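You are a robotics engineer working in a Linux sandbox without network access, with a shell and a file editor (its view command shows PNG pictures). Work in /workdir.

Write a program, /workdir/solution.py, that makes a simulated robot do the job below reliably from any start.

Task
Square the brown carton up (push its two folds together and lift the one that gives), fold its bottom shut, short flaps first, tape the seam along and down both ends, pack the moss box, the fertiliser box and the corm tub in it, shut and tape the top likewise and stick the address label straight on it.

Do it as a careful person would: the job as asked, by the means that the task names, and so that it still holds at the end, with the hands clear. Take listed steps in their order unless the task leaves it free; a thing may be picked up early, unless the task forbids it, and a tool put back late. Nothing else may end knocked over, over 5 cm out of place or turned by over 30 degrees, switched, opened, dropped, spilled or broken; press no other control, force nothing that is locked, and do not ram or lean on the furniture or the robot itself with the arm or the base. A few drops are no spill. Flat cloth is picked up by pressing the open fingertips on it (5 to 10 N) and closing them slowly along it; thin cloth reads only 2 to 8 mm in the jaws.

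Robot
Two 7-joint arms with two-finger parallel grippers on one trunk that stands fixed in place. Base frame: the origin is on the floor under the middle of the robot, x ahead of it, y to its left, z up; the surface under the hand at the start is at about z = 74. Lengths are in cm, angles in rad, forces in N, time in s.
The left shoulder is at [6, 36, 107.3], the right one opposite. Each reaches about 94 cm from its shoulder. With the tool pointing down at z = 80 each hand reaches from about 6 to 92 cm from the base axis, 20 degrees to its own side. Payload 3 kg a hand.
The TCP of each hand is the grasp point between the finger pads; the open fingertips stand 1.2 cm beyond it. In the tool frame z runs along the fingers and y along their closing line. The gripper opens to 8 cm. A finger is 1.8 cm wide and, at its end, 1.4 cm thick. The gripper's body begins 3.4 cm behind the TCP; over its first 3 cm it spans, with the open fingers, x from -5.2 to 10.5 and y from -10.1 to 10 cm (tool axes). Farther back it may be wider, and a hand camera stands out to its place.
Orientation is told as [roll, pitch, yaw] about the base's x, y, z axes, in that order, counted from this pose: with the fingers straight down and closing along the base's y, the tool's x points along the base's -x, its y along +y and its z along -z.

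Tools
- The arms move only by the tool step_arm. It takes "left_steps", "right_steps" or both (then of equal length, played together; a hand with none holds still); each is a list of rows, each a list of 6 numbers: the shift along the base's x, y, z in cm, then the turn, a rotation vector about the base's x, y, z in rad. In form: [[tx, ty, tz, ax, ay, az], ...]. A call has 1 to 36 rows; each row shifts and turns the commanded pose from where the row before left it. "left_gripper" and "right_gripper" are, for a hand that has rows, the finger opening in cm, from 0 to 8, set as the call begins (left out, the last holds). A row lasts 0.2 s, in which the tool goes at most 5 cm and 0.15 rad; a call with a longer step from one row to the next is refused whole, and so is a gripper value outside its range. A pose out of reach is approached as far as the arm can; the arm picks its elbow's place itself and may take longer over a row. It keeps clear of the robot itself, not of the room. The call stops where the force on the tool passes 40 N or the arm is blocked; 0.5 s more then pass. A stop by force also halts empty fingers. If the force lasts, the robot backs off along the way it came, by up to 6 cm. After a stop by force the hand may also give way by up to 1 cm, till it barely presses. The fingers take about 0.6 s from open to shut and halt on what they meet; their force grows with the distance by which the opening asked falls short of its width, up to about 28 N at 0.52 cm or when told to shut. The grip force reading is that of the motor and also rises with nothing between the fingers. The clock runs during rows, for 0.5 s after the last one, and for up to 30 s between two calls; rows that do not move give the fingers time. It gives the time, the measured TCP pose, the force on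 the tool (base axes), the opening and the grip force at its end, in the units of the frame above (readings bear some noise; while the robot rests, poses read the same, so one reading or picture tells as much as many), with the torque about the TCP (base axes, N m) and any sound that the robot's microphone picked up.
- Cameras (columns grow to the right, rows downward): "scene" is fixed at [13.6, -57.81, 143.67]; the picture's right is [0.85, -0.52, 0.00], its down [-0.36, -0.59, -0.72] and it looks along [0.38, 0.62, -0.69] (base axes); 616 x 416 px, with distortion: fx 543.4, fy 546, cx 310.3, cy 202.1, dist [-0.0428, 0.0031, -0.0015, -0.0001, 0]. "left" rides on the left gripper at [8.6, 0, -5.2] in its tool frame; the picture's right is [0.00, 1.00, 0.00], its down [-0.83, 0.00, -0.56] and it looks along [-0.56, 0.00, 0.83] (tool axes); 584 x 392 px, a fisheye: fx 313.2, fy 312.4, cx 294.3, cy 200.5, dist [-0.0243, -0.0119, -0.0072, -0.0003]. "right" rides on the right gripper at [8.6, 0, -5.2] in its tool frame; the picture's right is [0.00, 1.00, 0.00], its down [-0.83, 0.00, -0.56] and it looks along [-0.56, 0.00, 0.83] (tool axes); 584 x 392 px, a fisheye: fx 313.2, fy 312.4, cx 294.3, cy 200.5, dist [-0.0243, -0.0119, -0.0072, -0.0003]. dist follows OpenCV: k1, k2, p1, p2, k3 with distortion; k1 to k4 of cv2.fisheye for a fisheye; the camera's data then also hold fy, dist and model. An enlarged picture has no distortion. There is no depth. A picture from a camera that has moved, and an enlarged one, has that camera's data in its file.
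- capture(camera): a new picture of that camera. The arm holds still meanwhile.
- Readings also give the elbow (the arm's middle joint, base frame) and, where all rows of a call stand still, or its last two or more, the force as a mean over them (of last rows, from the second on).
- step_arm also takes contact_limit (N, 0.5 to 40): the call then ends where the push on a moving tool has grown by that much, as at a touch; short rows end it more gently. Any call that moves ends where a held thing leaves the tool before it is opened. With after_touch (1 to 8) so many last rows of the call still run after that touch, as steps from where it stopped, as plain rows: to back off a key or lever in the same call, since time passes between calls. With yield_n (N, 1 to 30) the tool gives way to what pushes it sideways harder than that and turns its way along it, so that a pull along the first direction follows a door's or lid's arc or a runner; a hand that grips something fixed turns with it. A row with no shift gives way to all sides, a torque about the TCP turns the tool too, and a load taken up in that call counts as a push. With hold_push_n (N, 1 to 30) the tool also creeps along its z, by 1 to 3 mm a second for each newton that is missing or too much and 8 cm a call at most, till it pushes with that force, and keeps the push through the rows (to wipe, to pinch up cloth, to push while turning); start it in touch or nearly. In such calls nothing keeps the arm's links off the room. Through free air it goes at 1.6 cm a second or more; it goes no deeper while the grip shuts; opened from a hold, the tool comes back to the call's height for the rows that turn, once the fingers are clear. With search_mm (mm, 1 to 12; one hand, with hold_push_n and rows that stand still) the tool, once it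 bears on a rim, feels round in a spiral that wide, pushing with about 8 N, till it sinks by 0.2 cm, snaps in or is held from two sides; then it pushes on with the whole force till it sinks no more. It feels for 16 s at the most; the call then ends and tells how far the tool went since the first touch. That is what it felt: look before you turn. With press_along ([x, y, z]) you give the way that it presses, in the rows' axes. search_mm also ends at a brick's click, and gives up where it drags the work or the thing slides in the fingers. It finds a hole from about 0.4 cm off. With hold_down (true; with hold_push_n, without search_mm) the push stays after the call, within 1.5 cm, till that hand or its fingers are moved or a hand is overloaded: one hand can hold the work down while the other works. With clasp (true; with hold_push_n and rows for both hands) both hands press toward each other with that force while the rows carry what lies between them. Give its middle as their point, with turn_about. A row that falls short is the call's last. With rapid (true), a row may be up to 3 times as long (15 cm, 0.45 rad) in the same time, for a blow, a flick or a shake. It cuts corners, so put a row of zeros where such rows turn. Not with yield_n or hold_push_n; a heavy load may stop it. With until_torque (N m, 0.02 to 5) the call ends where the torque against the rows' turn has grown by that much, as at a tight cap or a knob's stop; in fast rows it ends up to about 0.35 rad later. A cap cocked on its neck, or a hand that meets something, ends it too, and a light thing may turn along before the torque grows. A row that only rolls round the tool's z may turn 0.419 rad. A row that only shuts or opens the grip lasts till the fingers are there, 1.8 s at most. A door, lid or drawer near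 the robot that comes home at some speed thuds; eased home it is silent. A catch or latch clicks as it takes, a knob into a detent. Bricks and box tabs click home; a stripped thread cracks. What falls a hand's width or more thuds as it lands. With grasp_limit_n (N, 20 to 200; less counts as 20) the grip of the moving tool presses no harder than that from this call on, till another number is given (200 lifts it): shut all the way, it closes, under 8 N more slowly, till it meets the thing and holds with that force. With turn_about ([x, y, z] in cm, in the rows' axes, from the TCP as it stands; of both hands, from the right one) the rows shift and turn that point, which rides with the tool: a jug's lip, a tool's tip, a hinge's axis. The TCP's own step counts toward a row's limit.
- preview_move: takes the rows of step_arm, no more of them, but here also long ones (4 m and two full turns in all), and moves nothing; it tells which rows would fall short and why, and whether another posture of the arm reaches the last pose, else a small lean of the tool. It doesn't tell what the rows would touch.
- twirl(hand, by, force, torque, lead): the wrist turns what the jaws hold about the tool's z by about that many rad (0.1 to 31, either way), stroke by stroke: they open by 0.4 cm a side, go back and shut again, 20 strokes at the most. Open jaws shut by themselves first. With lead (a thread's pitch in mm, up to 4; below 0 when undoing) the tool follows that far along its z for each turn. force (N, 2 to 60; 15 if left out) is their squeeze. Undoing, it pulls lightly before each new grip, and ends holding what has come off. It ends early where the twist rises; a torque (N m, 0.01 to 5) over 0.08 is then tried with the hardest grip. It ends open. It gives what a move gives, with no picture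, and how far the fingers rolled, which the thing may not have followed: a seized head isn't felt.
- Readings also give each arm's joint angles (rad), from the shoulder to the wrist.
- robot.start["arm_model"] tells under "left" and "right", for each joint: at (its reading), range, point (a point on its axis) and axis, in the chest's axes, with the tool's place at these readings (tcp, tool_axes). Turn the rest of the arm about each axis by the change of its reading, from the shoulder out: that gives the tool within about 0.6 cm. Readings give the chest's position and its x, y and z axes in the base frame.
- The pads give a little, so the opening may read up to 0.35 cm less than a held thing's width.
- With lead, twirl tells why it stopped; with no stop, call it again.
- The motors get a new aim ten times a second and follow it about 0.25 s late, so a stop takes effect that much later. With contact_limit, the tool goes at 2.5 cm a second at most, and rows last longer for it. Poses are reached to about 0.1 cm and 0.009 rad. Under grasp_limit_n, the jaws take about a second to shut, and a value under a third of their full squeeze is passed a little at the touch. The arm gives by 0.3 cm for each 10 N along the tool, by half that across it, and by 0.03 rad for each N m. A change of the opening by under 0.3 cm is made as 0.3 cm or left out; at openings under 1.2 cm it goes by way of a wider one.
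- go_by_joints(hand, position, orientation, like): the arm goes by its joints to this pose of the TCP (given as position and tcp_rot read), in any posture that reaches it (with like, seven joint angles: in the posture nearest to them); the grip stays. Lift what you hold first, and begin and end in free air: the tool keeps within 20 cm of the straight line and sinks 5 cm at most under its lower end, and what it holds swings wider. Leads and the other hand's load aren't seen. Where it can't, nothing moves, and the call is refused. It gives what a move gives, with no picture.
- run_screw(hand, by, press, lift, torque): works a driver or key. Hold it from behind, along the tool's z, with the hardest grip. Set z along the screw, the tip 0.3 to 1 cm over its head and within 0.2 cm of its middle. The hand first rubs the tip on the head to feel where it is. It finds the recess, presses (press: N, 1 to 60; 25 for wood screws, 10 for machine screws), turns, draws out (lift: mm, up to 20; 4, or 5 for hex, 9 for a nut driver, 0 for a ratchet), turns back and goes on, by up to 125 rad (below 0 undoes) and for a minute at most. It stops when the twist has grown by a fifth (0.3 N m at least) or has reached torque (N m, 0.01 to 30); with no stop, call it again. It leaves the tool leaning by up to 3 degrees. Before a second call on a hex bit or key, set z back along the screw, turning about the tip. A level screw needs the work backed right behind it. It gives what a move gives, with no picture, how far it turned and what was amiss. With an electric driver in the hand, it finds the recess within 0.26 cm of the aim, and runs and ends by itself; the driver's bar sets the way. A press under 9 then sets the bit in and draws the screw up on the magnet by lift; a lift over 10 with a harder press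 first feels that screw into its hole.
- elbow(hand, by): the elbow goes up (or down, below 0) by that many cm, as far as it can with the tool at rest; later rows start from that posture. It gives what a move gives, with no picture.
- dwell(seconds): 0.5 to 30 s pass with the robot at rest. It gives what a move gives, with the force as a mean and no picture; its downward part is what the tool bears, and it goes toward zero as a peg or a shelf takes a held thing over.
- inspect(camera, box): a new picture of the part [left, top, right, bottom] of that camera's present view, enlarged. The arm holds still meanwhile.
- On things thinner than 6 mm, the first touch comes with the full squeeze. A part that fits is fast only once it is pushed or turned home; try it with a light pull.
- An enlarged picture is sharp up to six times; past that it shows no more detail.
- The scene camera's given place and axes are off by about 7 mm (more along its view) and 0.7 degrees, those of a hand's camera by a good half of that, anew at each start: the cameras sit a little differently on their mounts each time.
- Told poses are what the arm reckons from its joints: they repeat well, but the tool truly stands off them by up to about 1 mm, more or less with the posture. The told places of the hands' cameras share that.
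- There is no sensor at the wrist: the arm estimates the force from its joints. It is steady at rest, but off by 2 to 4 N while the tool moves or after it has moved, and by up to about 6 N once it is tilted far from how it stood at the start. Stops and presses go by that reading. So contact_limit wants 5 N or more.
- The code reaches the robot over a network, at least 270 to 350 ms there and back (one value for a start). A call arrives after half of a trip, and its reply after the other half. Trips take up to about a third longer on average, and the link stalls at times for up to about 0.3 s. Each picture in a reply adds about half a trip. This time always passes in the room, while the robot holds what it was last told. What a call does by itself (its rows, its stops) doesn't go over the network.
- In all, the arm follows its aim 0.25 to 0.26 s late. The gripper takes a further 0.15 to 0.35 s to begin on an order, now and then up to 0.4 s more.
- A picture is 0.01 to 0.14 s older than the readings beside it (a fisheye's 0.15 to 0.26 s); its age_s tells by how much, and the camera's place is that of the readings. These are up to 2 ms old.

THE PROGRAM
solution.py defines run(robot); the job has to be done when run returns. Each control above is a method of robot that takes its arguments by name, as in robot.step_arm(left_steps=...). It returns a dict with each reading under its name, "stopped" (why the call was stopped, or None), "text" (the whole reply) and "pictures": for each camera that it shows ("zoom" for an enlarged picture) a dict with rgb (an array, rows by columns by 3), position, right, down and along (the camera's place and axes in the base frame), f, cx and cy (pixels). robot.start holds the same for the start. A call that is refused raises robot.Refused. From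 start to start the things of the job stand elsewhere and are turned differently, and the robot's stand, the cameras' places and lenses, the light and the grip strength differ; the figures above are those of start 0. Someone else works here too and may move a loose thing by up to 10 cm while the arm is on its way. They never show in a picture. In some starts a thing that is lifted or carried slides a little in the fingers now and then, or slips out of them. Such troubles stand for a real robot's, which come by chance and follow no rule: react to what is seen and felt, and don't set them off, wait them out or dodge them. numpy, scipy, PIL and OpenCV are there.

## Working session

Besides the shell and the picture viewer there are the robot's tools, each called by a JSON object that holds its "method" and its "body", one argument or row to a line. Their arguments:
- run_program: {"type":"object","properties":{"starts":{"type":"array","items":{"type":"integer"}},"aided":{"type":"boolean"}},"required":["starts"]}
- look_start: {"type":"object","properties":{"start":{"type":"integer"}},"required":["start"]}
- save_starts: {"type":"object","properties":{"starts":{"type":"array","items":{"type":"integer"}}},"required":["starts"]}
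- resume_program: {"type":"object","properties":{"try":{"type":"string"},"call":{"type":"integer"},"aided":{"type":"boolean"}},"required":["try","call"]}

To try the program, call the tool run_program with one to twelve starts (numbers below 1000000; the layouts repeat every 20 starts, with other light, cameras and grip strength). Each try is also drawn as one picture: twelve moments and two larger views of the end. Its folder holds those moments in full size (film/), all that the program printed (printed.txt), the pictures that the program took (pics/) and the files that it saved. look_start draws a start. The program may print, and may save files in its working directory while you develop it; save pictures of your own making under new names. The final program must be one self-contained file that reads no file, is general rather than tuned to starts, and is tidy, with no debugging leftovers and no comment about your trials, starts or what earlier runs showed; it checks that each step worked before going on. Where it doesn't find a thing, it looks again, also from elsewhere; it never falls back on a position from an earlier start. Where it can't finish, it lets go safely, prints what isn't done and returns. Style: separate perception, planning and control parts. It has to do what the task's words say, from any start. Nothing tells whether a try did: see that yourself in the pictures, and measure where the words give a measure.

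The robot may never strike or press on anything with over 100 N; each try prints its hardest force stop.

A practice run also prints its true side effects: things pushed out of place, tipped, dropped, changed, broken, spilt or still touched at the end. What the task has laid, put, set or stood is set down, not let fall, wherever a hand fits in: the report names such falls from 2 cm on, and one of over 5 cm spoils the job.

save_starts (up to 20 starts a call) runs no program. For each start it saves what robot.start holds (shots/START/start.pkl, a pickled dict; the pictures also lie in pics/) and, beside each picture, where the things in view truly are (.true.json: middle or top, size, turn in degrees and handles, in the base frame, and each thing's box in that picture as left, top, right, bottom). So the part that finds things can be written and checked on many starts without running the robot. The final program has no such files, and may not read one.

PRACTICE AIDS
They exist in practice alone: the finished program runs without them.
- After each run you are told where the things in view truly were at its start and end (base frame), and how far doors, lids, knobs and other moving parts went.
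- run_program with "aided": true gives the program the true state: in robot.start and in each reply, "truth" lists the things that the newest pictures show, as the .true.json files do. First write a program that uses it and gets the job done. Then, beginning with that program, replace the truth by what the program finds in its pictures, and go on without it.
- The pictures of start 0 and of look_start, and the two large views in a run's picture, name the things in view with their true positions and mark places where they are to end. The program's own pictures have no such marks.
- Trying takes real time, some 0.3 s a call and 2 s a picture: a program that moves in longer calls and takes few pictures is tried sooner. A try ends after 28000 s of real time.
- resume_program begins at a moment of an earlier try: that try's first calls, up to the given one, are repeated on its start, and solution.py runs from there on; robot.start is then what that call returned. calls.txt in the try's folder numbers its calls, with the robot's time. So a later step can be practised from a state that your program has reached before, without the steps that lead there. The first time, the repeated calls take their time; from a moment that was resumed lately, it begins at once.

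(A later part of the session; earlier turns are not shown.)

```bash
cd /workdir && cat src/30_arms.py src/32_strokes.py
```

```text
# ======================================================================================
# Planning: the arms
# ======================================================================================

PALM_BALLS = np.array(
    row_of_balls((0, -8.2, -5.6), (0, 8.2, -5.6), 2.1, 9)
    + row_of_balls((0, -7.1, -8), (0, 7.1, -8), 3.1, 7)
    + row_of_balls((0, 0, -21.7), (0, 0, -13.7), 4.8, 3)
    + [[9.3, 0, -6.3, 2.3], [5.5, 0, -7.5, 1.2], [-3.5, 0, -7.4, 2.6]])


def finger_balls(opening):
    return np.array([ball for side in (-1, 1) for ball in (
        [0, side * (opening / 2 + 0.7), 0.2, 1.1], [0, side * (opening / 2 + 2.0), -2.2, 1.5])])


def placed(balls, pose):
    return np.c_[pose[0] + balls[:, :3] @ pose[1].T, balls[:, 3]]


class Arm:
    """Kinematics and outline (as balls) of one arm, from the joint axes that the robot reports."""

    def __init__(self, model, chest, chest_axes):
        frame = np.array(chest_axes, float).T
        self.zero = np.array(model["at"])
        self.low, self.high = np.array(model["range"]).T
        self.points = np.array(model["point"]) @ frame.T + chest
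        self.axes = np.array([unit(frame @ axis) for axis in model["axis"]])
        self.tcp = frame @ np.array(model["tcp"]) + chest
        self.tool = squared_up(frame @ np.array(model["tool_axes"]).T)
        self.cross = np.array([[[0, -z, y], [z, 0, -x], [-y, x, 0]] for x, y, z in self.axes])
        self.cross2 = self.cross @ self.cross
        shoulder, elbow, wrist, pitch = self.points[0], self.points[3], self.points[4], self.axes[5]
        fore = self.axes[4] * np.sign(self.axes[4] @ (wrist - elbow))
        links = [
            (1, row_of_balls(shoulder, self.points[2], 6, 6)),
            (2, row_of_balls(elbow - 5 * self.axes[3], elbow + 5 * self.axes[3], 6, 3)),
            (3, row_of_balls(wrist - 38.4 * fore, wrist - 22.4 * fore, 5.8, 4)),
            (4, row_of_balls(wrist - 20 * fore + 4 * pitch, wrist + 8.5 * pitch, 3.8, 6)),
            (4, row_of_balls(wrist, wrist + 6 * pitch, 5.3, 2)),
            (5, row_of_balls(wrist, self.tcp - 20.7 * self.tool[:, 2], 5.2, 3))]
        self.link_of_ball = np.array([link for link, balls in links for _ in balls])
        self.link_balls = np.array([ball for _, balls in links for ball in balls])
        self.pedestal = np.array(row_of_balls(shoulder - 28 * Z, shoulder, 8, 5))

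    def _links(self, q):
        change = np.asarray(q) - self.zero
        turns = np.eye(3) + np.sin(change)[:, None, None] * self.cross
        turns += (1 - np.cos(change))[:, None, None] * self.cross2
        rotations, shifts = np.zeros((7, 3, 3)), np.zeros((7, 3))
        r, t = np.eye(3), np.zeros(3)
        for i in range(7):
            pivot = r @ self.points[i] + t
            r = r @ turns[i]
            t = pivot - r @ self.points[i]
            rotations[i], shifts[i] = r, t
        return rotations, shifts

    def pose(self, q):
        r, t = self._links(q)
        return r[6] @ self.tcp + t[6], r[6] @ self.tool

    def balls(self, q, tool_balls):
        r, t = self._links(q)
        link = self.link_of_ball
        centres = np.einsum("nij,nj->ni", r[link], self.link_balls[:, :3]) + t[link]
        tool = placed(tool_balls, (r[6] @ self.tcp + t[6], r[6] @ self.tool))
        return np.vstack([np.c_[centres, self.link_balls[:, 3]], tool])

    def room(self, q):
        """How far the nearest joint is from its limit, in rad."""
        return float(np.minimum(q - self.low, self.high - q).min())

    def solve(self, pose, q, steps=40):
        """Joint angles near q for the pose, kept off the joint limits; None if there are none."""
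        q = np.array(q, float)
        middle, half = (self.low + self.high) / 2, (self.high - self.low) / 2
        for step in range(steps + 1):
            r, t = self._links(q)
            tcp = r[6] @ self.tcp + t[6]
            error = np.r_[(pose[0] - tcp) / 30, turn_between(r[6] @ self.tool, pose[1])]
            if step == steps or (step > 3 and np.linalg.norm(error) < 1e-3):
                break
            axes = np.einsum("nij,nj->ni", r, self.axes)
            levers = tcp - np.einsum("nij,nj->ni", r, self.points) - t
            jacobian = np.vstack([np.cross(axes, levers).T / 30, axes.T])
            used = (q - middle) / half
            weighted = jacobian / (1 + 20 * used ** 8)
            inverse = weighted.T @ np.linalg.inv(weighted @ jacobian.T + 1e-4 * np.eye(6))
            drift = -0.08 * used ** 5 * (step < steps - 6)
            change = inverse @ (error - jacobian @ drift) + drift
            q += change * min(1.0, 0.4 / (np.abs(change).max() + 1e-9))
            q = np.clip(q, self.low + 0.05, self.high - 0.05)
        return q if np.linalg.norm(error) < 0.005 else None


class Planner:
    """Finds postures and collision-free joint paths among boxes and the other arm."""

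    def __init__(self, start):
        self.arms = {hand: Arm(start["arm_model"][hand], vec(*start["chest position"]), start["chest axes"])
                     for hand in HANDS}
        self.pedestals = np.vstack([arm.pedestal for arm in self.arms.values()])
        self.boxes = []
        self.load = {hand: np.zeros((0, 4)) for hand in HANDS}
        self.opening = {hand: 8.0 for hand in HANDS}
        self.random = np.random.default_rng(0)

    def tool_balls(self, hand):
        return np.vstack([PALM_BALLS, finger_balls(self.opening[hand]), self.load[hand]])

    def balls(self, hand, q):
        return self.arms[hand].balls(q, self.tool_balls(hand))

    def body_gap(self, balls, partner):
        """Spare distance of an arm from itself, the pedestals and the other arm."""
        gaps = [gap_between(balls[24:], balls[:9]) - 1, gap_between(balls[24:40], balls[9:17]),
                gap_between(balls[43:], balls[9:19]), gap_between(balls[12:], self.pedestals) - 2]
        if partner is not None:
            gaps.append(gap_between(balls, partner) - 2)
        return min(gaps)

    def gap(self, hand, q, partner):
        balls = self.balls(hand, q)
        over_table = (balls[:, 2] - balls[:, 3]).min() - TABLE
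        return min(self.body_gap(balls, partner), over_table, float(gap_to_boxes(balls[9:], self.boxes)))

    def follow(self, hand, poses, seed, partner=None):
        """Joint angles at each of the poses, and how comfortably the arm goes through them."""
        arm, track, merit = self.arms[hand], [], 9.0
        for pose in poses:
            q = arm.solve(pose, track[-1] if track else seed)
            if q is None or (track and np.abs(q - track[-1]).max() > 1.3):
                return None, -99.0
            balls = self.balls(hand, q)
            around = float(gap_to_boxes(balls[9:24], self.boxes))
            over_table = (balls[:24, 2] - balls[:24, 3]).min() - TABLE
            merit = min(merit, 12 * arm.room(q) - 1, self.body_gap(balls, None), around - 1, over_table - 1)
            if partner is not None:
                merit = min(merit, max(gap_between(balls, partner) - 2, 0.0 if track else -99.0))
            track.append(q)
        return track, merit

    def postures(self, hand, poses, seeds, partner):
        """Postures for starting on the poses, the best first; the given seeds are preferred."""
        arm, found = self.arms[hand], []
        for rank in range(len(seeds) + 24):
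            if rank < len(seeds):
                seed, bonus = seeds[rank], 1.0
            else:
                seed, bonus = seeds[0] + self.random.normal(0, 0.15 + 0.04 * rank, 7), 0.0
            track, merit = self.follow(hand, poses, np.clip(seed, arm.low + 0.1, arm.high - 0.1), partner)
            if merit > -2:
                found.append((min(merit, 2.0) + bonus - 0.5 * np.linalg.norm(track[0] - seeds[0]), rank, track[0]))
                if merit > 2:
                    break
        return [q for _, _, q in sorted(found, key=lambda item: item[:2], reverse=True)]

    def route(self, hand, start, goal, partner, margin):
        """Corners of a joint path that keeps the margin wherever its two ends allow it."""
        arm = self.arms[hand]
        start_gap, goal_gap = self.gap(hand, start, partner), self.gap(hand, goal, partner)

        def free(a, b):
            count = int(np.abs(b - a).max() / 0.06) + 2
            for k in self.random.permutation(count):
                q = a + (b - a) * k / (count - 1)
                needed = min(margin, start_gap - 0.3 + 4 * np.abs(q - start).max(),
                             goal_gap - 0.3 + 4 * np.abs(q - goal).max())
                if self.gap(hand, q, partner) < needed:
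                    return False
            return True

        if free(start, goal):
            return [start, goal]
        vias = [start + (goal - start) * self.random.uniform(0, 1)
                + self.random.normal(0, self.random.uniform(0.1, 0.8), 7) for _ in range(400)]
        vias = [np.clip(q, arm.low + 0.2, arm.high - 0.2) for q in vias]
        raised = [arm.solve(shifted(arm.pose(q), up * Z), q) for q in (start, goal) for up in (6, 12, 20)]
        vias += [q for q in raised if q is not None]
        vias.sort(key=lambda q: np.linalg.norm(q - start) + np.linalg.norm(q - goal))
        heads, tails = [], []
        for q in vias:
            if self.gap(hand, q, partner) < margin:
                continue
            from_start, to_goal = free(start, q), free(q, goal)
            if from_start and to_goal:
                return [start, q, goal]
            if from_start:
                heads.append(q)
                for tail in tails[:5]:
                    if free(q, tail):
                        return [start, q, tail, goal]
            if to_goal:
                tails.append(q)
                for head in heads[:5]:
                    if free(head, q):
                        return [start, head, q, goal]
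        return None

    def way(self, hand, start, poses, seeds, partner):
        """Joint angles to go through to the first pose, in a posture that suits the poses after it too."""
        for goal in self.postures(hand, poses, seeds, partner)[:3]:
            for margin in (4.0, 2.0) if self.gap(hand, goal, partner) > -0.5 else ():
                corners = self.route(hand, start, goal, partner, margin)
                if corners:
                    return [q for a, b in zip(corners, corners[1:]) for q in self.legs(hand, a, b)]
        raise NoWay("no way found for the %s arm" % hand)

    def legs(self, hand, start, goal):
        """Splits a straight joint move into legs on which the tool stays near its chord."""
        track = np.array([self.arms[hand].pose(q)[0] for q in np.linspace(start, goal, 9)])
        swing = np.linalg.norm(track - np.linspace(track[0], track[-1], 9), axis=1).max()
        if swing < 12 and track[:, 2].min() > min(track[0, 2], track[-1, 2]) - 3:
            return [goal]
        middle = (start + goal) / 2
        return self.legs(hand, start, middle) + self.legs(hand, middle, goal)


def view_pose(eye, target, down):
    """Tool pose that puts the hand's camera at the eye, looking at the target."""
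    tool = squared_up(axes_zy(target - eye, down) @ LENS_AXES.T)
    return eye - tool @ LENS, tool


def viewpoint(target, azimuth, elevation, distance):
    """Tool pose from which the camera looks along the azimuth and down at the target."""
    eye = target + distance * (sin(elevation) * Z - cos(elevation) * heading(azimuth))
    return view_pose(eye, target, heading(azimuth) + 0.3 * Z)


def survey_viewpoints(hand):
    """Five views of this hand's half of the bench; the last is the farthest out of the other hand's way."""
    views = [((50, 7, 116), (48, 10, 74), -30), ((42, 14, 112), (66, 4, 76), 25), ((60, 18, 114), (52, 10, 74), 70),
             ((58, 30, 112), (62, 4, 74), -70), ((36, 28, 118), (42, 24, 74), 0)]
    sign = 1 if hand == "left" else -1
    return [view_pose(vec(*eye) * [1, sign, 1] - 10 * Y, vec(*target) * [1, sign, 1] - 10 * Y, heading(sign * yaw))
            for eye, target, yaw in views]


# ======================================================================================
# Planning: the strokes of the job
# ======================================================================================

# Joint angles that suit each kind of stroke; the planner starts its search from them.
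POSTURE = {
    "overhead": (0.0, 0.0, 0.0, 2.2, 0.0, 1.0, 0.0),
    "slide left": (0.45, 0.6, 0.15, 2.2, 0.0, 0.35, -0.3),
    "slide right": (0.2, 0.5, 0.1, 2.3, 0.0, 0.3, 1.0),
    "flat left": (0.45, 0.6, 0.15, 2.2, 0.0, 0.35, -1.0),
    "flat right": (1.0, 0.6, -0.8, 2.45, 1.3, 0.55, 0.9),
    "end left": (0.3, 0.4, 0.3, 2.2, 1.6, 0.7, 0.7),
    "end right": (0.3, 0.5, -0.6, 2.3, 1.3, 1.4, 0.4),
    "near side": (1.0, 0.1, 0.3, 2.4, -1.4, 1.0, -0.8),
    "far side": (0.2, 0.3, 0.0, 1.8, 0.0, 1.5, -3.0),
    "stand up": (0.7, 0.4, 0.5, 2.35, -1.8, 1.1, -0.5),
    "hold shut": (1.7, 1.3, -1.1, 1.5, 0.6, 1.1, 1.7),
    "tape": (-0.1, 0.7, 0.5, 1.2, 0.4, 2.4, 0.2),
    "clasp left": (0.3, 0.5, 0.3, 2.3, 2.2, 1.2, -0.9),
    "clasp right": (0.1, 0.5, -0.5, 2.4, 1.4, 1.8, -0.8),
    "spread left": (1.0, 0.1, 0.3, 2.4, -1.0, 1.0, 0.0),
    "pack, camera left": (0.5, 0.4, 0.3, 1.8, -0.1, 1.3, -0.8),
    "pack, camera right": (1.8, 1.1, -1.5, 1.6, 1.1, 1.5, 1.8),
    "take label": (0.3, 0.4, 0.1, 2.3, -2.3, 0.5, -2.1),
    "lay label": (0.8, 0.5, 0.0, 2.0, 1.6, 0.6, -0.6),
    "press label": (0.3, 0.5, -0.6, 2.3, 1.3, 1.4, -2.7),
}
TIP, EDGE, FINGER, CARD = 1.2, 0.85, 1.4, 0.35


def leaning(point, inward, tilt, edge=0.0, camera_up=True):
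    """Fingers tilted from the vertical towards inward, with their upper (+) or lower (-) tip edge at the point."""
    fingers, up = sin(tilt) * inward - cos(tilt) * Z, cos(tilt) * inward + sin(tilt) * Z
    return point - TIP * fingers - edge * up, axes_zx(fingers, up if camera_up else -up)


def inwards(thing):
    """The ways towards the middle for the left hand and the right hand."""
    return thing.along, -thing.along


def blend(first, second, part):
    start = first.values()[:3]
    x, y, yaw = start + part * (second.values()[:3] - start)
    return replace(first, x=x, y=y, yaw=yaw)


def drag_pair(flat, height):
    """Both hands' fingertips so far above the flat carton."""
    camera_side = heading(flat.yaw + 225)
    return [leaning(flat.at(along, 0, TABLE + top + height), camera_side, 0) for along, top in ((-11, 0.9), (11, 1.1))]


def fold_stop(flat, along, tilt=4.0, height=0.25):
    """The left fingertips against the left fold, which has moved on by along."""
    return leaning(flat.at(along - 16.5, 0, TABLE + height), flat.along, tilt, EDGE, camera_up=False)


def fold_lift(flat, along, height):
    """The right fingertips in the right fold, measured from where the left fold lay."""
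    return leaning(flat.at(along - 16.5, 0, TABLE + height), -flat.along, 4, EDGE)


def opening_pairs(flat, span):
    """The left fold is pushed along the table while the right one is lifted, so that the walls rise."""
    stages = [(2, 1.4, 4, 0.25), (8, 1.3, 4, 0.25), (13, 1.0, 4, 0.3), (20, 0.8, 4, 0.35), (30, 0.7, 4, 0.4),
              (40, 0.6, 10, 0.7), (50, 0.5, 17, 0.9), (60, 0.3, 23, 1.05), (70, 0.2, 27, 1.15), (79, 0.1, 27, 1.15)]
    return [(fold_stop(flat, 12.9 - 13 * cos(angle) + squeeze / 2, tilt, height),
             fold_lift(flat, span - squeeze / 2, 0.45 + 13 * sin(angle))) for angle, squeeze, tilt, height in stages]


def wall_arc(flat, span, angle, press=0.0):
    """The right fingertips on the upper right fold as the walls swing to this angle."""
    return fold_lift(flat, span - 13 * cos(79) + 13 * cos(angle), 0.45 + 13 * sin(angle) - press)


def squared(flat):
    return Carton(*flat.at(4.1, 0, 0)[:2], flat.yaw)


def stand_pose(lying, standing, part, lift=0.0):
    """The left hand on the near flap of the left wall, part of the way from lying to standing."""
    now, angle = blend(lying, standing, part), 90 * part
    foot = Carton.MIDDLE[standing.stance] - TABLE + 0.1
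    middle = now.at(0, 0, TABLE + Carton.SHORT * cos(angle) + foot * sin(angle) + lift)
    turn = rotation(-now.along, angle)
    tool = rotation(-now.along, angle - 60) @ axes_zy(-Z, now.along)
    return middle + turn @ (-10.17 * now.along - 9.7 * now.side + 2 * Z), tool


def clasp_pair(standing, lying, part, half_width, lift=0.0):
    """Both hands' fingertips on the short walls, part of the way from standing to lying."""
    now, angle = blend(standing, lying, part), 90 * part
    middle = now.at(0, 0, TABLE + 11.05 * cos(angle) + Carton.SHORT * sin(angle) + lift)
    point = middle + rotation(-now.along, angle) @ (2.5 * Z - 4 * now.side)
    roll, pair = rotation(-now.along, angle - 60), []
    for inward in inwards(now):
        position, axes = leaning(-half_width * inward, inward, 83)
        pair.append((point + roll @ position, roll @ axes))
    return pair


def flap_pose(hinge, inward, angle, radius, tilt, camera_up=True):
    """Fingertips that roll on a flap's outer face without sliding; their lower edge bears at the radius."""
    along, face = sin(angle) * inward + cos(angle) * Z, sin(angle) * Z - cos(angle) * inward
    if angle > 90 - tilt:
        return leaning(hinge + radius * along + CARD * face, inward, tilt, -EDGE, camera_up)
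    if angle >= -tilt:
        return leaning(hinge + (radius + 2 * EDGE) * along + CARD * face, inward, tilt, EDGE, camera_up)
    rim = leaning(hinge + Carton.FLAP * along + CARD * face, inward, tilt, EDGE, camera_up)
    return backed(rim, radius + 2 * EDGE - Carton.FLAP)


def short_flap_pair(carton, angle, radius, tilt, limits=(180, 180)):
    return [flap_pose(carton.middle + 4.2 * Z - 10 * inward, inward, min(angle, limit), radius, tilt)
            for inward, limit in zip(inwards(carton), limits)]


def short_flap_holder(carton, height, back=2.7):
    """The right hand with one finger at the tip of each short flap."""
    return leaning(carton.middle + (4.55 + height) * Z + back * carton.side, -carton.side, 15, -EDGE, camera_up=False)


def near_flap_pose(carton, angle, radius=3.9):
    tilt = np.interp(angle, [45, 94], [70, 64])
    return flap_pose(carton.middle + 4.55 * Z - 6.5 * carton.side, carton.side, angle, radius, tilt)


def far_flap_pose(carton, angle):
    hinge = carton.middle + 4.55 * Z + 6.5 * carton.side - 3 * carton.along
    return flap_pose(hinge, -carton.side, angle, 3.8, np.interp(angle, [-57, 0], [5, 20]), camera_up=False)


def spread_pair(carton, angle, lift=0.0):
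    """Both hands hooked inside the long flaps."""
    pair = []
    for inward, last_tilt in ((carton.side, 18), (-carton.side, 0)):
        along, face = sin(angle) * inward + cos(angle) * Z, cos(angle) * inward - sin(angle) * Z
        point = carton.middle + (4.55 + lift) * Z - 6.5 * inward + 5 * along + 0.2 * face
        pair.append(leaning(point, inward, np.interp(angle, [-80, 0, 22], [last_tilt, 28, 30]), -EDGE, camera_up=False))
    return pair


def seam_point(carton, along, height, side=0.0):
    return carton.middle + (4.8 + height) * Z + along * carton.along + side * carton.side


def seam_holder(carton, height, tilt=52.0, side=0.0):
    """The open left hand with one finger on each long flap, aslant so that the gun can pass."""
    return leaning(seam_point(carton, 5, height, side), yawed(35) @ carton.side, tilt, -EDGE, camera_up=False)


def end_holder(carton, height, along=-7.5):
    """The open left hand astride the laid tape."""
    return leaning(seam_point(carton, along, height), carton.along, 48, -EDGE)


# The gun is gripped next to its roll, with the hand tilted so that the handle rests against the camera.
GUN_GRIP, GUN_TILT = vec(-4.2, -1.72, 0.0), 17.0
GUN_AXES = np.column_stack([(-cos(GUN_TILT), 0, sin(GUN_TILT)), Y, (-sin(GUN_TILT), 0, -cos(GUN_TILT))])
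ROLLER = GUN_AXES @ vec(18.35, -3.28, 0.0)
GUN_BALLS = placed(np.array(
    row_of_balls((-14, -1.7, 0), (-3, -1.7, 0), 1.6, 6) + row_of_balls((14.2, -5, -1.7), (14.2, -5, 1.7), 1.3, 3)
    + row_of_balls((-2, -2, -1.3), (12, -3.5, -1.3), 1.6, 7)
    + [np.r_[point, 2.9] for point in disc(vec(*Gun.HUB, 0), 3)[::3]]), (-GUN_AXES @ GUN_GRIP, GUN_AXES))

# The roller's way as (along, height over the top, the gun's lean): up the left wall, along the seam, down the right wall.
TAPE_START = [(-15, 7, 21), (-14, -3.6, 21), (-12.3, -3.6, 21)]
TAPE_UP = [(-10.38, -3.6, 21), (-10.38, 0, 21)]
TAPE_CORNER = [(-10.7, 0.5, 21), (-10.5, 0.95, 21), (-9.8, 0.95, 21), (-5.5, 0.95, 21)]
TAPE_ALONG = [(6, 0.95, 21)]
TAPE_DOWN = [(8, 1.0, 35), (9.5, 1.05, 50), (10.3, 1.05, 60), (11, 0.7, 66), (11.3, 0, 70), (11.2, -1, 70),
             (11.15, -4.8, 70)]
TAPE_CUT = [(11.45, -4.8, lean) for lean in (55, 45, 38, 33, 29, 25)]
TAPE_AWAY = [(13, -4.8, 30), (16, -3, 25), (17, 6, 25)]


def gun_grip(gun, height=0.0):
    return gun.at(*GUN_GRIP[:2], 76.9 + height), yawed(gun.yaw) @ GUN_AXES.T


def tape_poses(carton, stations):
    poses = []
    for along, height, lean in stations:
        nose = -cos(lean) * Z - sin(lean) * carton.along
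        roll = sin(lean) * Z - cos(lean) * carton.along
        tool = np.column_stack([nose, roll, np.cross(nose, roll)]) @ GUN_AXES.T
        poses.append((seam_point(carton, along, height) - tool @ ROLLER, tool))
    return poses


# Where each of the goods goes: its place along the carton and the height that it rests at.
PACKING = {"moss box": (4.0, 74.8), "fertiliser box": (4.0, 78.8), "corm tub": (-4.0, 74.8)}


def pack_pose(carton, along, z):
    """The hand over the carton's long axis, its camera over the other half."""
    return carton.at(along, 0, z), axes_zx(-Z, -np.sign(along) * carton.along)


LABEL_BALLS = np.array(row_of_balls((0, 0, 3), (0, 0, 7), 3.2, 3))


def label_grip(label):
    """The jaws, tilted to clear the table, round the end of the label that juts from the feeder."""
    fingers = cos(40) * label.along - sin(40) * Z
    return label.at(-1.43, 0, label.z + 0.4) - (1.35 + TIP) * fingers, axes_zx(fingers, -label.side)


def label_spot(carton):
    """Where the label is to lie: on the near half of the top, along the seam."""
    x, y, z = seam_point(carton, 0, 0, -3.2)
    return Label(x, y, carton.yaw, z)


def label_lay(spot, height=0.0):
    """The held label slants down so that its free third lies on the spot."""
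    fingers = cos(46) * spot.along - sin(46) * Z
    return spot.at(1.43, 0, spot.z + height) - 5.1 * fingers, axes_zx(fingers, -spot.side)


def label_press(spot, along, height, tilt=42.0):
    return leaning(spot.at(along, 0, spot.z + height), -spot.along, tilt, -EDGE, camera_up=False)
```

```bash
cd /workdir && cat src/34_layout.py src/40_hands.py
```

```text
# ======================================================================================
# Planning: where on the bench to work
# ======================================================================================

@dataclass
class Stroke:
    """Poses that one hand goes through, for trying a place out."""
    hand: str
    posture: str
    poses: list
    load: np.ndarray = field(default_factory=lambda: np.zeros((0, 4)))

    def balls(self):
        tool = np.vstack([PALM_BALLS, finger_balls(5.0), self.load])
        return np.vstack([placed(tool, pose) for pose in self.poses])


def paired(left, right, pairs):
    return [Stroke(hand, posture, [pair[k] for pair in pairs]) for k, (hand, posture) in enumerate(zip(HANDS, (left, right)))]


def squaring_strokes(flat):
    """Groups of strokes; those of one group go on at the same time."""
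    pairs, lying = opening_pairs(flat, 33.0), squared(flat)
    return [paired("flat left", "flat right", [(fold_stop(flat, -1), fold_lift(flat, 34, 0.9))] + pairs[4::2]),
            [Stroke("right", "flat right", [wall_arc(flat, 33.0, 135)])],
            [Stroke("left", "stand up", [backed(stand_pose(lying, lying, 0), back) for back in (5, 0)])]]


def closing_strokes(carton):
    tape = [tape_poses(carton, part) for part in (TAPE_START + TAPE_CORNER[-1:], TAPE_ALONG + TAPE_DOWN[1::2] + TAPE_DOWN[-1:])]
    return [paired("end left", "end right", [short_flap_pair(carton, *at) for at in ((-25, 3, 60), (120, 3, 46))]),
            [Stroke("left", "near side", [near_flap_pose(carton, angle) for angle in (-60, 0, 94)]),
             Stroke("right", "far side", [short_flap_holder(carton, 0)] + [far_flap_pose(carton, a) for a in (-57, 97)])],
            [Stroke("left", "hold shut", [seam_holder(carton, 0, tilt) for tilt in (52, 32, 12)]),
             Stroke("right", "tape", tape[0], GUN_BALLS)],
            [Stroke("left", "end left", [end_holder(carton, 0)]), Stroke("right", "tape", tape[1], GUN_BALLS)]]


def bottom_strokes(carton):
    pairs = [clasp_pair(carton, carton, part, width) for part, width in ((0, 12), (0, 10), (0.25, 10))]
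    return closing_strokes(carton) + [paired("clasp left", "clasp right", pairs)]


def turning_strokes(lying):
    pairs = [clasp_pair(lying, lying, part, width, 0.3) for part, width in ((0.5, 10), (0.75, 10), (1, 10), (1, 12))]
    upright = replace(lying, stance="upright")
    return [paired("clasp left", "clasp right", pairs),
            [Stroke("left", "stand up", [backed(stand_pose(lying, upright, 0), 5), stand_pose(lying, upright, 0.25, 2)])]]


def filling_strokes(carton):
    spot = label_spot(carton)
    return [[Stroke("left", "stand up", [stand_pose(carton, carton, part) for part in (0.5, 0.75, 1)])],
            paired("spread left", "far side", [spread_pair(carton, angle) for angle in (22, -40, -100)]),
            [Stroke("left", "pack, camera left", [pack_pose(carton, 4, z) for z in (100, 80)])],
            [Stroke("left", "pack, camera right", [pack_pose(carton, -4, z) for z in (100, 80)])],
            [Stroke("left", "lay label", [label_lay(spot)])],
            [Stroke("right", "press label", [label_press(spot, 2.9, 0)])]]


def gun_taking_strokes(carton, gun):
    return [[Stroke("left", "hold shut", [seam_holder(carton, 0, 12)]),
             Stroke("right", "overhead", [gun_grip(gun, height) for height in (0, 9)])]]


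def reach_merit(planner, groups):
    """The least comfort of the arms over the groups of strokes."""
    least, loads = 9.0, dict(planner.load)
    for group in groups:
        outlines = []
        for stroke in group:
            planner.load[stroke.hand] = stroke.load
            track, merit = planner.follow(stroke.hand, stroke.poses, vec(*POSTURE[stroke.posture]))
            least = min(least, merit)
            if track:
                outlines.append([planner.balls(stroke.hand, q) for q in track])
        if len(outlines) == 2:
            left, right = outlines
            pairs = zip(left, right) if len(left) == len(right) else [(left[0], balls) for balls in right]
            least = min(least, *[gap_between(*pair) - 1 for pair in pairs])
    planner.load = loads
    return least


def at_places(balls, places):
    """Balls given in a thing's own axes, for each place (x, y, yaw)."""
    c, s = np.cos(np.radians(places[:, 2:])), np.sin(np.radians(places[:, 2:]))
    x, y, z, radius = balls.T
    return np.stack(np.broadcast_arrays(places[:, :1] + c * x - s * y, places[:, 1:2] + s * x + c * y, z, radius), -1)


def gaps_at(balls, places, boxes):
    """For each place: the gap from the balls to the boxes, which are less sure sideways than in height."""
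    boxes = [box.widened() for box in boxes]
    top = max(box.corners()[:, 2].max() for box in boxes)
    balls = balls[balls[:, 2] - balls[:, 3] < top + 4]
    if len(balls) == 0:
        return np.full(len(places), 99.0)
    return np.concatenate([gap_to_boxes(at_places(balls, part), boxes)
                           for part in np.array_split(places, len(places) // 100 + 1)])


def slab_balls(length, width, z):
    """Points that cover a level rectangle."""
    xs, ys = [np.linspace(-size / 2, size / 2, int(size / 2.5) + 2) for size in (length, width)]
    points = level_grid(xs, ys, z).reshape(-1, 3)
    return np.c_[points, np.zeros(len(points))]


class Stage:
    """A part of the job that is done in one place: its strokes and the room that the carton takes."""

    def __init__(self, thing, strokes, body, footprint, packed=False):
        self.thing, self.strokes, self.footprint = thing, strokes, footprint
        own = [stroke for group in strokes(thing(0, 0, 0)) for stroke in group]
        self.bare = np.vstack([body] + [stroke.balls() for stroke in own if len(stroke.load) == 0])
        self.all = np.vstack([self.bare] + [stroke.balls() for stroke in own if len(stroke.load)])
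        self.beside_goods = body if packed else self.all

    def room(self, world, places):
        """For each place: the gap to what cannot be put aside, less any overhang of the table's edge."""
        support = world.bench.inside(at_places(self.footprint, places)).min(axis=1)
        gaps = [gaps_at(self.all, places, [box]) for box in world.fixed_boxes()]
        return np.minimum.reduce(gaps + [gaps_at(self.bare, places, world.gun.boxes()), support])

    def crowding(self, goods, places):
        """For each place: how many of the goods are in the way."""
        return sum(gaps_at(self.beside_goods, places, article.boxes()) < GOODS_GAP for article in goods)

    def occupied(self, thing):
        return at_places(self.beside_goods, thing.values()[None, :3])[0]


GOODS_GAP, CROWDING = 0.5, 1.0
SQUARING = Stage(FlatCarton, squaring_strokes, slab_balls(FlatCarton.LENGTH, FlatCarton.WIDTH, TABLE + 0.6),
                 slab_balls(FlatCarton.LENGTH, 9, TABLE))
BOTTOM = Stage(lambda x, y, yaw: Carton(x, y, yaw, "on flaps"), bottom_strokes,
               slab_balls(21, 15, TABLE + 1), slab_balls(21, 15, TABLE))
TURNING = Stage(lambda x, y, yaw: Carton(x, y, yaw, "lying", (OPEN, SHUT)), turning_strokes,
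                slab_balls(21, 22, TABLE + 1), slab_balls(21, 12, TABLE))
TOP = Stage(lambda x, y, yaw: Carton(x, y, yaw, "upright"),
            lambda carton: filling_strokes(carton) + closing_strokes(carton),
            np.vstack([slab_balls(21, 15, TABLE + 1), slab_balls(21, 27, TABLE + 8)]), slab_balls(21, 15, TABLE), True)


def place_grid(world, yaws):
    """Places between the gun and the feeder, and how much each strays from the handiest one."""
    xs, ys = np.arange(36.0, 68, 1.5), np.arange(world.gun.y + 18, world.feeder.y - 15, 1.5)
    places = np.stack(np.meshgrid(xs, ys, yaws), -1).reshape(-1, 3)
    return places, (((places - [51, -18, -91]) / [9, 14, 12]) ** 2).sum(axis=1)


def best_place(places, scores, correction, trials=40):
    """The place with the best score after a correction (never above zero) that is costly to work out."""
    best, top = None, -np.inf
    for k in np.argsort(-scores)[:trials]:
        if scores[k] > top + 0.1:
            score = scores[k] + correction(places[k])
            if score > top:
                best, top = places[k], score
    return best


def ease(gap):
    """Worth of a gap: each cm counts for much while it is tight and for nothing once it is ample."""
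    return np.interp(gap, [-20, 0.3, 1.1, 3.0], [-90, -2.0, -0.35, 0.0])


def choose_work_place(planner, world, stage, goods):
    places, stray = place_grid(world, np.arange(-106.0, -70, 5))
    scores = ease(stage.room(world, places)) - CROWDING * stage.crowding(goods, places) - stray

    def correction(place):
        carton = stage.thing(*place)
        taping = [] if stage is TURNING else gun_taking_strokes(carton, world.gun)
        return ease(reach_merit(planner, stage.strokes(carton) + taping))
    return stage.thing(*best_place(places, scores, correction))


DRAG_BALLS = np.vstack([slab_balls(FlatCarton.LENGTH, FlatCarton.WIDTH, TABLE + 0.6)] + [
    Stroke(hand, "", [pose]).balls() for hand, pose in zip(HANDS, drag_pair(FlatCarton(0, 0, 0), 0))])


def drag_track(world, goal):
    """Places through which the flat carton is best slid to the goal, and the worth of that way."""
    start, fixed = world.carton.values(), world.fixed_boxes() + world.gun.boxes()
    if np.allclose(start, goal):
        return start[None], 0.0
    vias = [np.r_[start[:2] + reach * heading(way)[:2], start[2] + part * (goal[2] - start[2])]
            for reach in (4, 8) for way in range(0, 360, 45) for part in (0, 0.5)]
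    options = []
    for via in [(start + goal) / 2] + vias:
        track = np.vstack([np.linspace(start, via, 7), np.linspace(via, goal, 7)[1:]])
        gaps = gaps_at(DRAG_BALLS, track, fixed)
        support = world.bench.inside(at_places(SQUARING.footprint, track)).min(axis=1)
        squeeze = min(0.0, (gaps[1:] - np.minimum(gaps[0] + 0.3 * np.arange(1, 13), 1.5)).min())
        overhang = min(0.0, support.min() - min(support[0], 0.0))
        in_way = sum(gaps_at(DRAG_BALLS, track, a.boxes()).min() < GOODS_GAP for a in world.goods.values())
        length = np.linalg.norm(np.diff(track[:, :2], axis=0), axis=1).sum()
        options.append((2 * squeeze + overhang - 0.5 * CROWDING * in_way - 0.02 * length - 0.4, len(options), track))
    worth, _, track = max(options)
    return track, worth


def choose_squaring_track(planner, world):
    """The way of the flat carton to where it is squared; a single place if it can stay."""
    places, stray = place_grid(world, np.arange(-106.0, -60, 5))
    here = world.carton.values()
    places, stray = np.vstack([here, places]), np.r_[(((here - [51, -18, -91]) / [9, 14, 12]) ** 2).sum(), stray]
    scores = ease(SQUARING.room(world, places)) - CROWDING * SQUARING.crowding(world.goods.values(), places) - 0.4 * stray
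    scores[0] += 0.4

    def correction(place):
        return ease(reach_merit(planner, squaring_strokes(FlatCarton(*place)))) + min(0.0, drag_track(world, place)[1] + 0.4)
    return drag_track(world, best_place(places, scores, correction))[0]


GRIP_DEPTH = 1.3


@dataclass
class Grip:
    """How an article is held: the tool's pose and the width between the jaws."""
    pose: tuple
    width: float

    @property
    def opening(self):
        return min(8.0, self.width + 2.4)

    def load(self, article):
        """The held article as balls in the tool's axes."""
        length, height = max(article.size[:2]), article.size[2]
        radius = math.hypot(min(article.size[:2]), height) / 2
        reach = max(0.0, length / 2 - radius + 0.5) * (Y if self.width == length else X)
        middle = (TIP - GRIP_DEPTH + height / 2) * Z
        return np.array(row_of_balls(middle - reach, middle + reach, radius, 3))


def grip_options(article):
    """(drawback, grip) for the ways in which the left hand can take the article from above."""
    if article.round:
        ways = [(yaw, article.size[1], 0.0) for yaw in range(0, 360, 30)]
    else:
        ways = [(article.yaw + turn, article.size[1], 0.0) for turn in (0, 180)]
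        ways += [(article.yaw + turn, article.size[0], 1.3) for turn in (90, 270) if article.size[0] < 7.2]
    for yaw, width, drawback in ways:
        for roll in (0, -6, 6, -12, 12):
            tool = rotation(heading(yaw), roll) @ axes_zx(-Z, heading(yaw))
            pose = article.at(0, 0, article.top - GRIP_DEPTH) - TIP * tool[:, 2], tool
            yield drawback + abs(roll) / 10 + abs(wrap(yaw - 165)) / 300, Grip(pose, width)


def choose_grip(article, boxes, width=None):
    """The best grip among the boxes, of the given width if any, and its worth."""
    options = []
    for drawback, grip in grip_options(article):
        if width not in (None, grip.width):
            continue
        balls = np.vstack([PALM_BALLS, finger_balls(grip.opening)])
        gap = float(gap_to_boxes(placed(balls, grip.pose), [box.widened() for box in boxes]))
        options.append((ease(2 * gap + 0.5) - drawback, len(options), grip))
    worth, _, grip = max(options)
    return grip, worth


def free_spot(planner, world, article, occupied):
    """The article moved to a near spot that is clear of the occupied balls and leaves room to grip it."""
    boxes, shoulder = world.boxes(without=article), planner.arms["left"].points[0]
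    xs, ys = np.arange(26.0, 76), np.arange(world.feeder.y - 32, world.feeder.y + 14)
    places = np.stack(np.meshgrid(xs, ys, [0] if article.round else np.arange(0, 180, 30)), -1).reshape(-1, 3)
    foot = slab_balls(*article.size[:2], TABLE + 1)
    places = places[(world.bench.inside(at_places(foot, places)).min(axis=1) > 1.0) & (gaps_at(foot, places, boxes) > 0.5)
                    & (np.linalg.norm(places[:, :2] - shoulder[:2], axis=1) < 73)]
    low = occupied[occupied[:, 2] - occupied[:, 3] < article.top + 2]
    gaps = np.array([gap_to_boxes(low, [article.moved(place).boxes()[0].widened()]) for place in places])
    if len(places) == 0 or gaps.max() < GOODS_GAP:
        return article
    scores = ease(2 * gaps) - np.linalg.norm(places[:, :2] - article.values()[:2], axis=1) / 40
    return article.moved(best_place(places, scores, lambda place: choose_grip(article.moved(place), boxes)[1], 300))
# ======================================================================================
# Control: the hands
# ======================================================================================

class Hands:
    """Moves the two arms and keeps their latest readings."""

    def __init__(self, robot):
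        self.robot = robot
        self.reading = robot.start
        self.planner = Planner(robot.start)
        self.aim = {hand: self.pose(hand) for hand in HANDS}
        self.sounds = []

    def pose(self, hand):
        turn = Rotation.from_euler("xyz", self.reading[hand + "_tcp_rot"]).as_matrix()
        return vec(*self.reading[hand + "_position"]), turn @ TOOL_DOWN

    def joints(self, hand):
        return vec(*self.reading[hand + "_joint angles"])

    def force(self, hand):
        return vec(*self.reading[hand + "_ft_force"])

    def opening(self, hand):
        return self.reading[hand + "_opening"]

    def balls(self, hand):
        return self.planner.balls(hand, self.joints(hand))

    def _note(self, reply):
        self.reading = reply
        for hand in HANDS:
            self.planner.opening[hand] = self.opening(hand)
        for line in reply["text"].splitlines():
            if line.startswith("heard:"):
                self.sounds += [word.strip() for word in line[len("heard:"):].split(",")]

    def wait(self, seconds):
        self._note(self.robot.dwell(seconds=seconds))

    def _rows(self, paths, step, turn):
        rows = {hand: [] for hand in paths}
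        paths = {hand: [self.aim[hand]] + path for hand, path in paths.items()}
        for i in range(max(map(len, paths.values())) - 1):
            legs = {}
            for hand, path in paths.items():
                a, b = path[min(i, len(path) - 1)], path[min(i + 1, len(path) - 1)]
                legs[hand] = np.r_[b[0] - a[0], turn_between(a[1], b[1])]
            size = max(max(np.linalg.norm(leg[:3]) / step, np.linalg.norm(leg[3:]) / turn) for leg in legs.values())
            count = max(1, math.ceil(size - 1e-6))
            for hand, leg in legs.items():
                rows[hand] += [(leg / count).tolist()] * count
        return rows

    def move(self, paths, step=4.0, turn=0.13, grip=None, **options):
        """Plays {hand: poses} together; step (cm) and turn (rad) are the most for one row.

        With a contact_limit it tells whether the hand touched something.
        """
        rows = self._rows(paths, step, turn)
        if grip is not None:
            options.update({hand + "_gripper": grip for hand in paths})
        for first in range(0, len(next(iter(rows.values()))), 36):
            steps = {hand + "_steps": rows[hand][first:first + 36] for hand in rows}
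            self._note(self.robot.step_arm(**steps, **options))
            if self.reading["stopped"]:
                self.aim.update({hand: self.pose(hand) for hand in paths})
                if "contact_limit" in options:
                    return True
                raise Trouble("a move was stopped: " + self.reading["stopped"])
        for hand, path in paths.items():
            self.aim[hand], (position, axes) = path[-1], self.pose(hand)
            give = 1.2 + np.linalg.norm(self.force(hand)) / 15
            twist = np.linalg.norm(turn_between(axes, path[-1][1]))
            if np.linalg.norm(position - path[-1][0]) > give or twist > 0.1:
                self.aim[hand] = self.pose(hand)
                raise Trouble("the %s hand fell short of its aim" % hand)
        return False

    def go(self, hand, *poses, **options):
        return self.move({hand: list(poses)}, **options)

    def both(self, *pairs, **options):
        """Plays (left pose, right pose) pairs."""
        return self.move({hand: [pair[k] for pair in pairs] for k, hand in enumerate(HANDS)}, **options)

    def grip(self, hand, opening, **options):
        self.go(hand, *[self.aim[hand]] * 6, grip=opening, **options)

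    def travel(self, hand, poses, posture):
        """Goes round all obstacles to the first pose, in a posture that suits the poses after it too."""
        start = self.joints(hand)
        for q in self.planner.way(hand, start, poses, [vec(*posture), start], self.balls(other(hand))):
            self._swing(hand, q)
        if np.linalg.norm(self.aim[hand][0] - poses[0][0]) > 0.8:
            self.go(hand, poses[0])

    def park(self, hand, y):
        """Takes the hand up and to its own side of y, out of the other hand's way."""
        position = vec(38, y + (33 if hand == "left" else -33), 112)
        if np.linalg.norm(self.aim[hand][0] - position) > 3:
            self.travel(hand, [(position, TOOL_DOWN)], POSTURE["overhead"])

    def _swing(self, hand, q):
        arm = self.planner.arms[hand]
        position, axes = arm.pose(q)
        angles = Rotation.from_matrix(axes @ TOOL_DOWN.T).as_euler("xyz")
        try:
            self._note(self.robot.go_by_joints(hand=hand, position=position.tolist(),
                                               orientation=angles.tolist(), like=q.tolist()))
        except self.robot.Refused:
            start = self.joints(hand)
            count = int(np.abs(q - start).max() / 0.12) + 2
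            self.go(hand, *[arm.pose(between) for between in np.linspace(start, q, count)[1:]])
            return
        self.aim[hand] = self.pose(hand)
        if self.reading["stopped"]:
            raise Trouble("a move was stopped: " + self.reading["stopped"])

    def shoot(self, hand):
        """A picture from the hand's camera, with what is needed to place it."""
        picture = self.robot.capture(camera=hand)["pictures"][hand]
        return Shot(hand, picture, self.pose(hand), self.opening(hand), self.balls(other(hand)))


class Eyes:
    """Takes the hand cameras to viewpoints and turns their pictures into views."""

    def __init__(self, hands):
        self.hands = hands
        self.mounts, self.tables = {}, {}

    def _shots(self, hand, viewpoints):
        shots = []
        for pose in viewpoints:
            try:
                self.hands.travel(hand, [pose], POSTURE["overhead"])
            except NoWay:
                continue
            shots.append(self.hands.shoot(hand))
        return shots

    def _view(self, shot):
        return View(shot, self.mounts[shot.hand], self.tables[shot.hand])

    def survey(self, offset):
        """Views of the whole bench, which also tell how the cameras sit and how they show the table."""
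        viewpoints = {hand: [shifted(pose, offset) for pose in survey_viewpoints(hand)] for hand in HANDS}
        self.hands.travel("right", viewpoints["right"][-1:], POSTURE["overhead"])
        shots = {"left": self._shots("left", viewpoints["left"]), "right": self._shots("right", viewpoints["right"][::-1])}
        if min(map(len, shots.values())) < 3:
            raise Trouble("the bench could not be looked over")
        self.mounts = find_mounts(shots["left"] + shots["right"])
        self.tables = {hand: table_tints(shots[hand]) for hand in HANDS}
        return [self._view(shot) for hand in HANDS for shot in shots[hand]]

    def look(self, hand, *viewpoints):
        """Views from those of the viewpoints that can be reached; without any, from where the hand is."""
        shots = self._shots(hand, viewpoints) if viewpoints else [self.hands.shoot(hand)]
        return [self._view(shot) for shot in shots]
```

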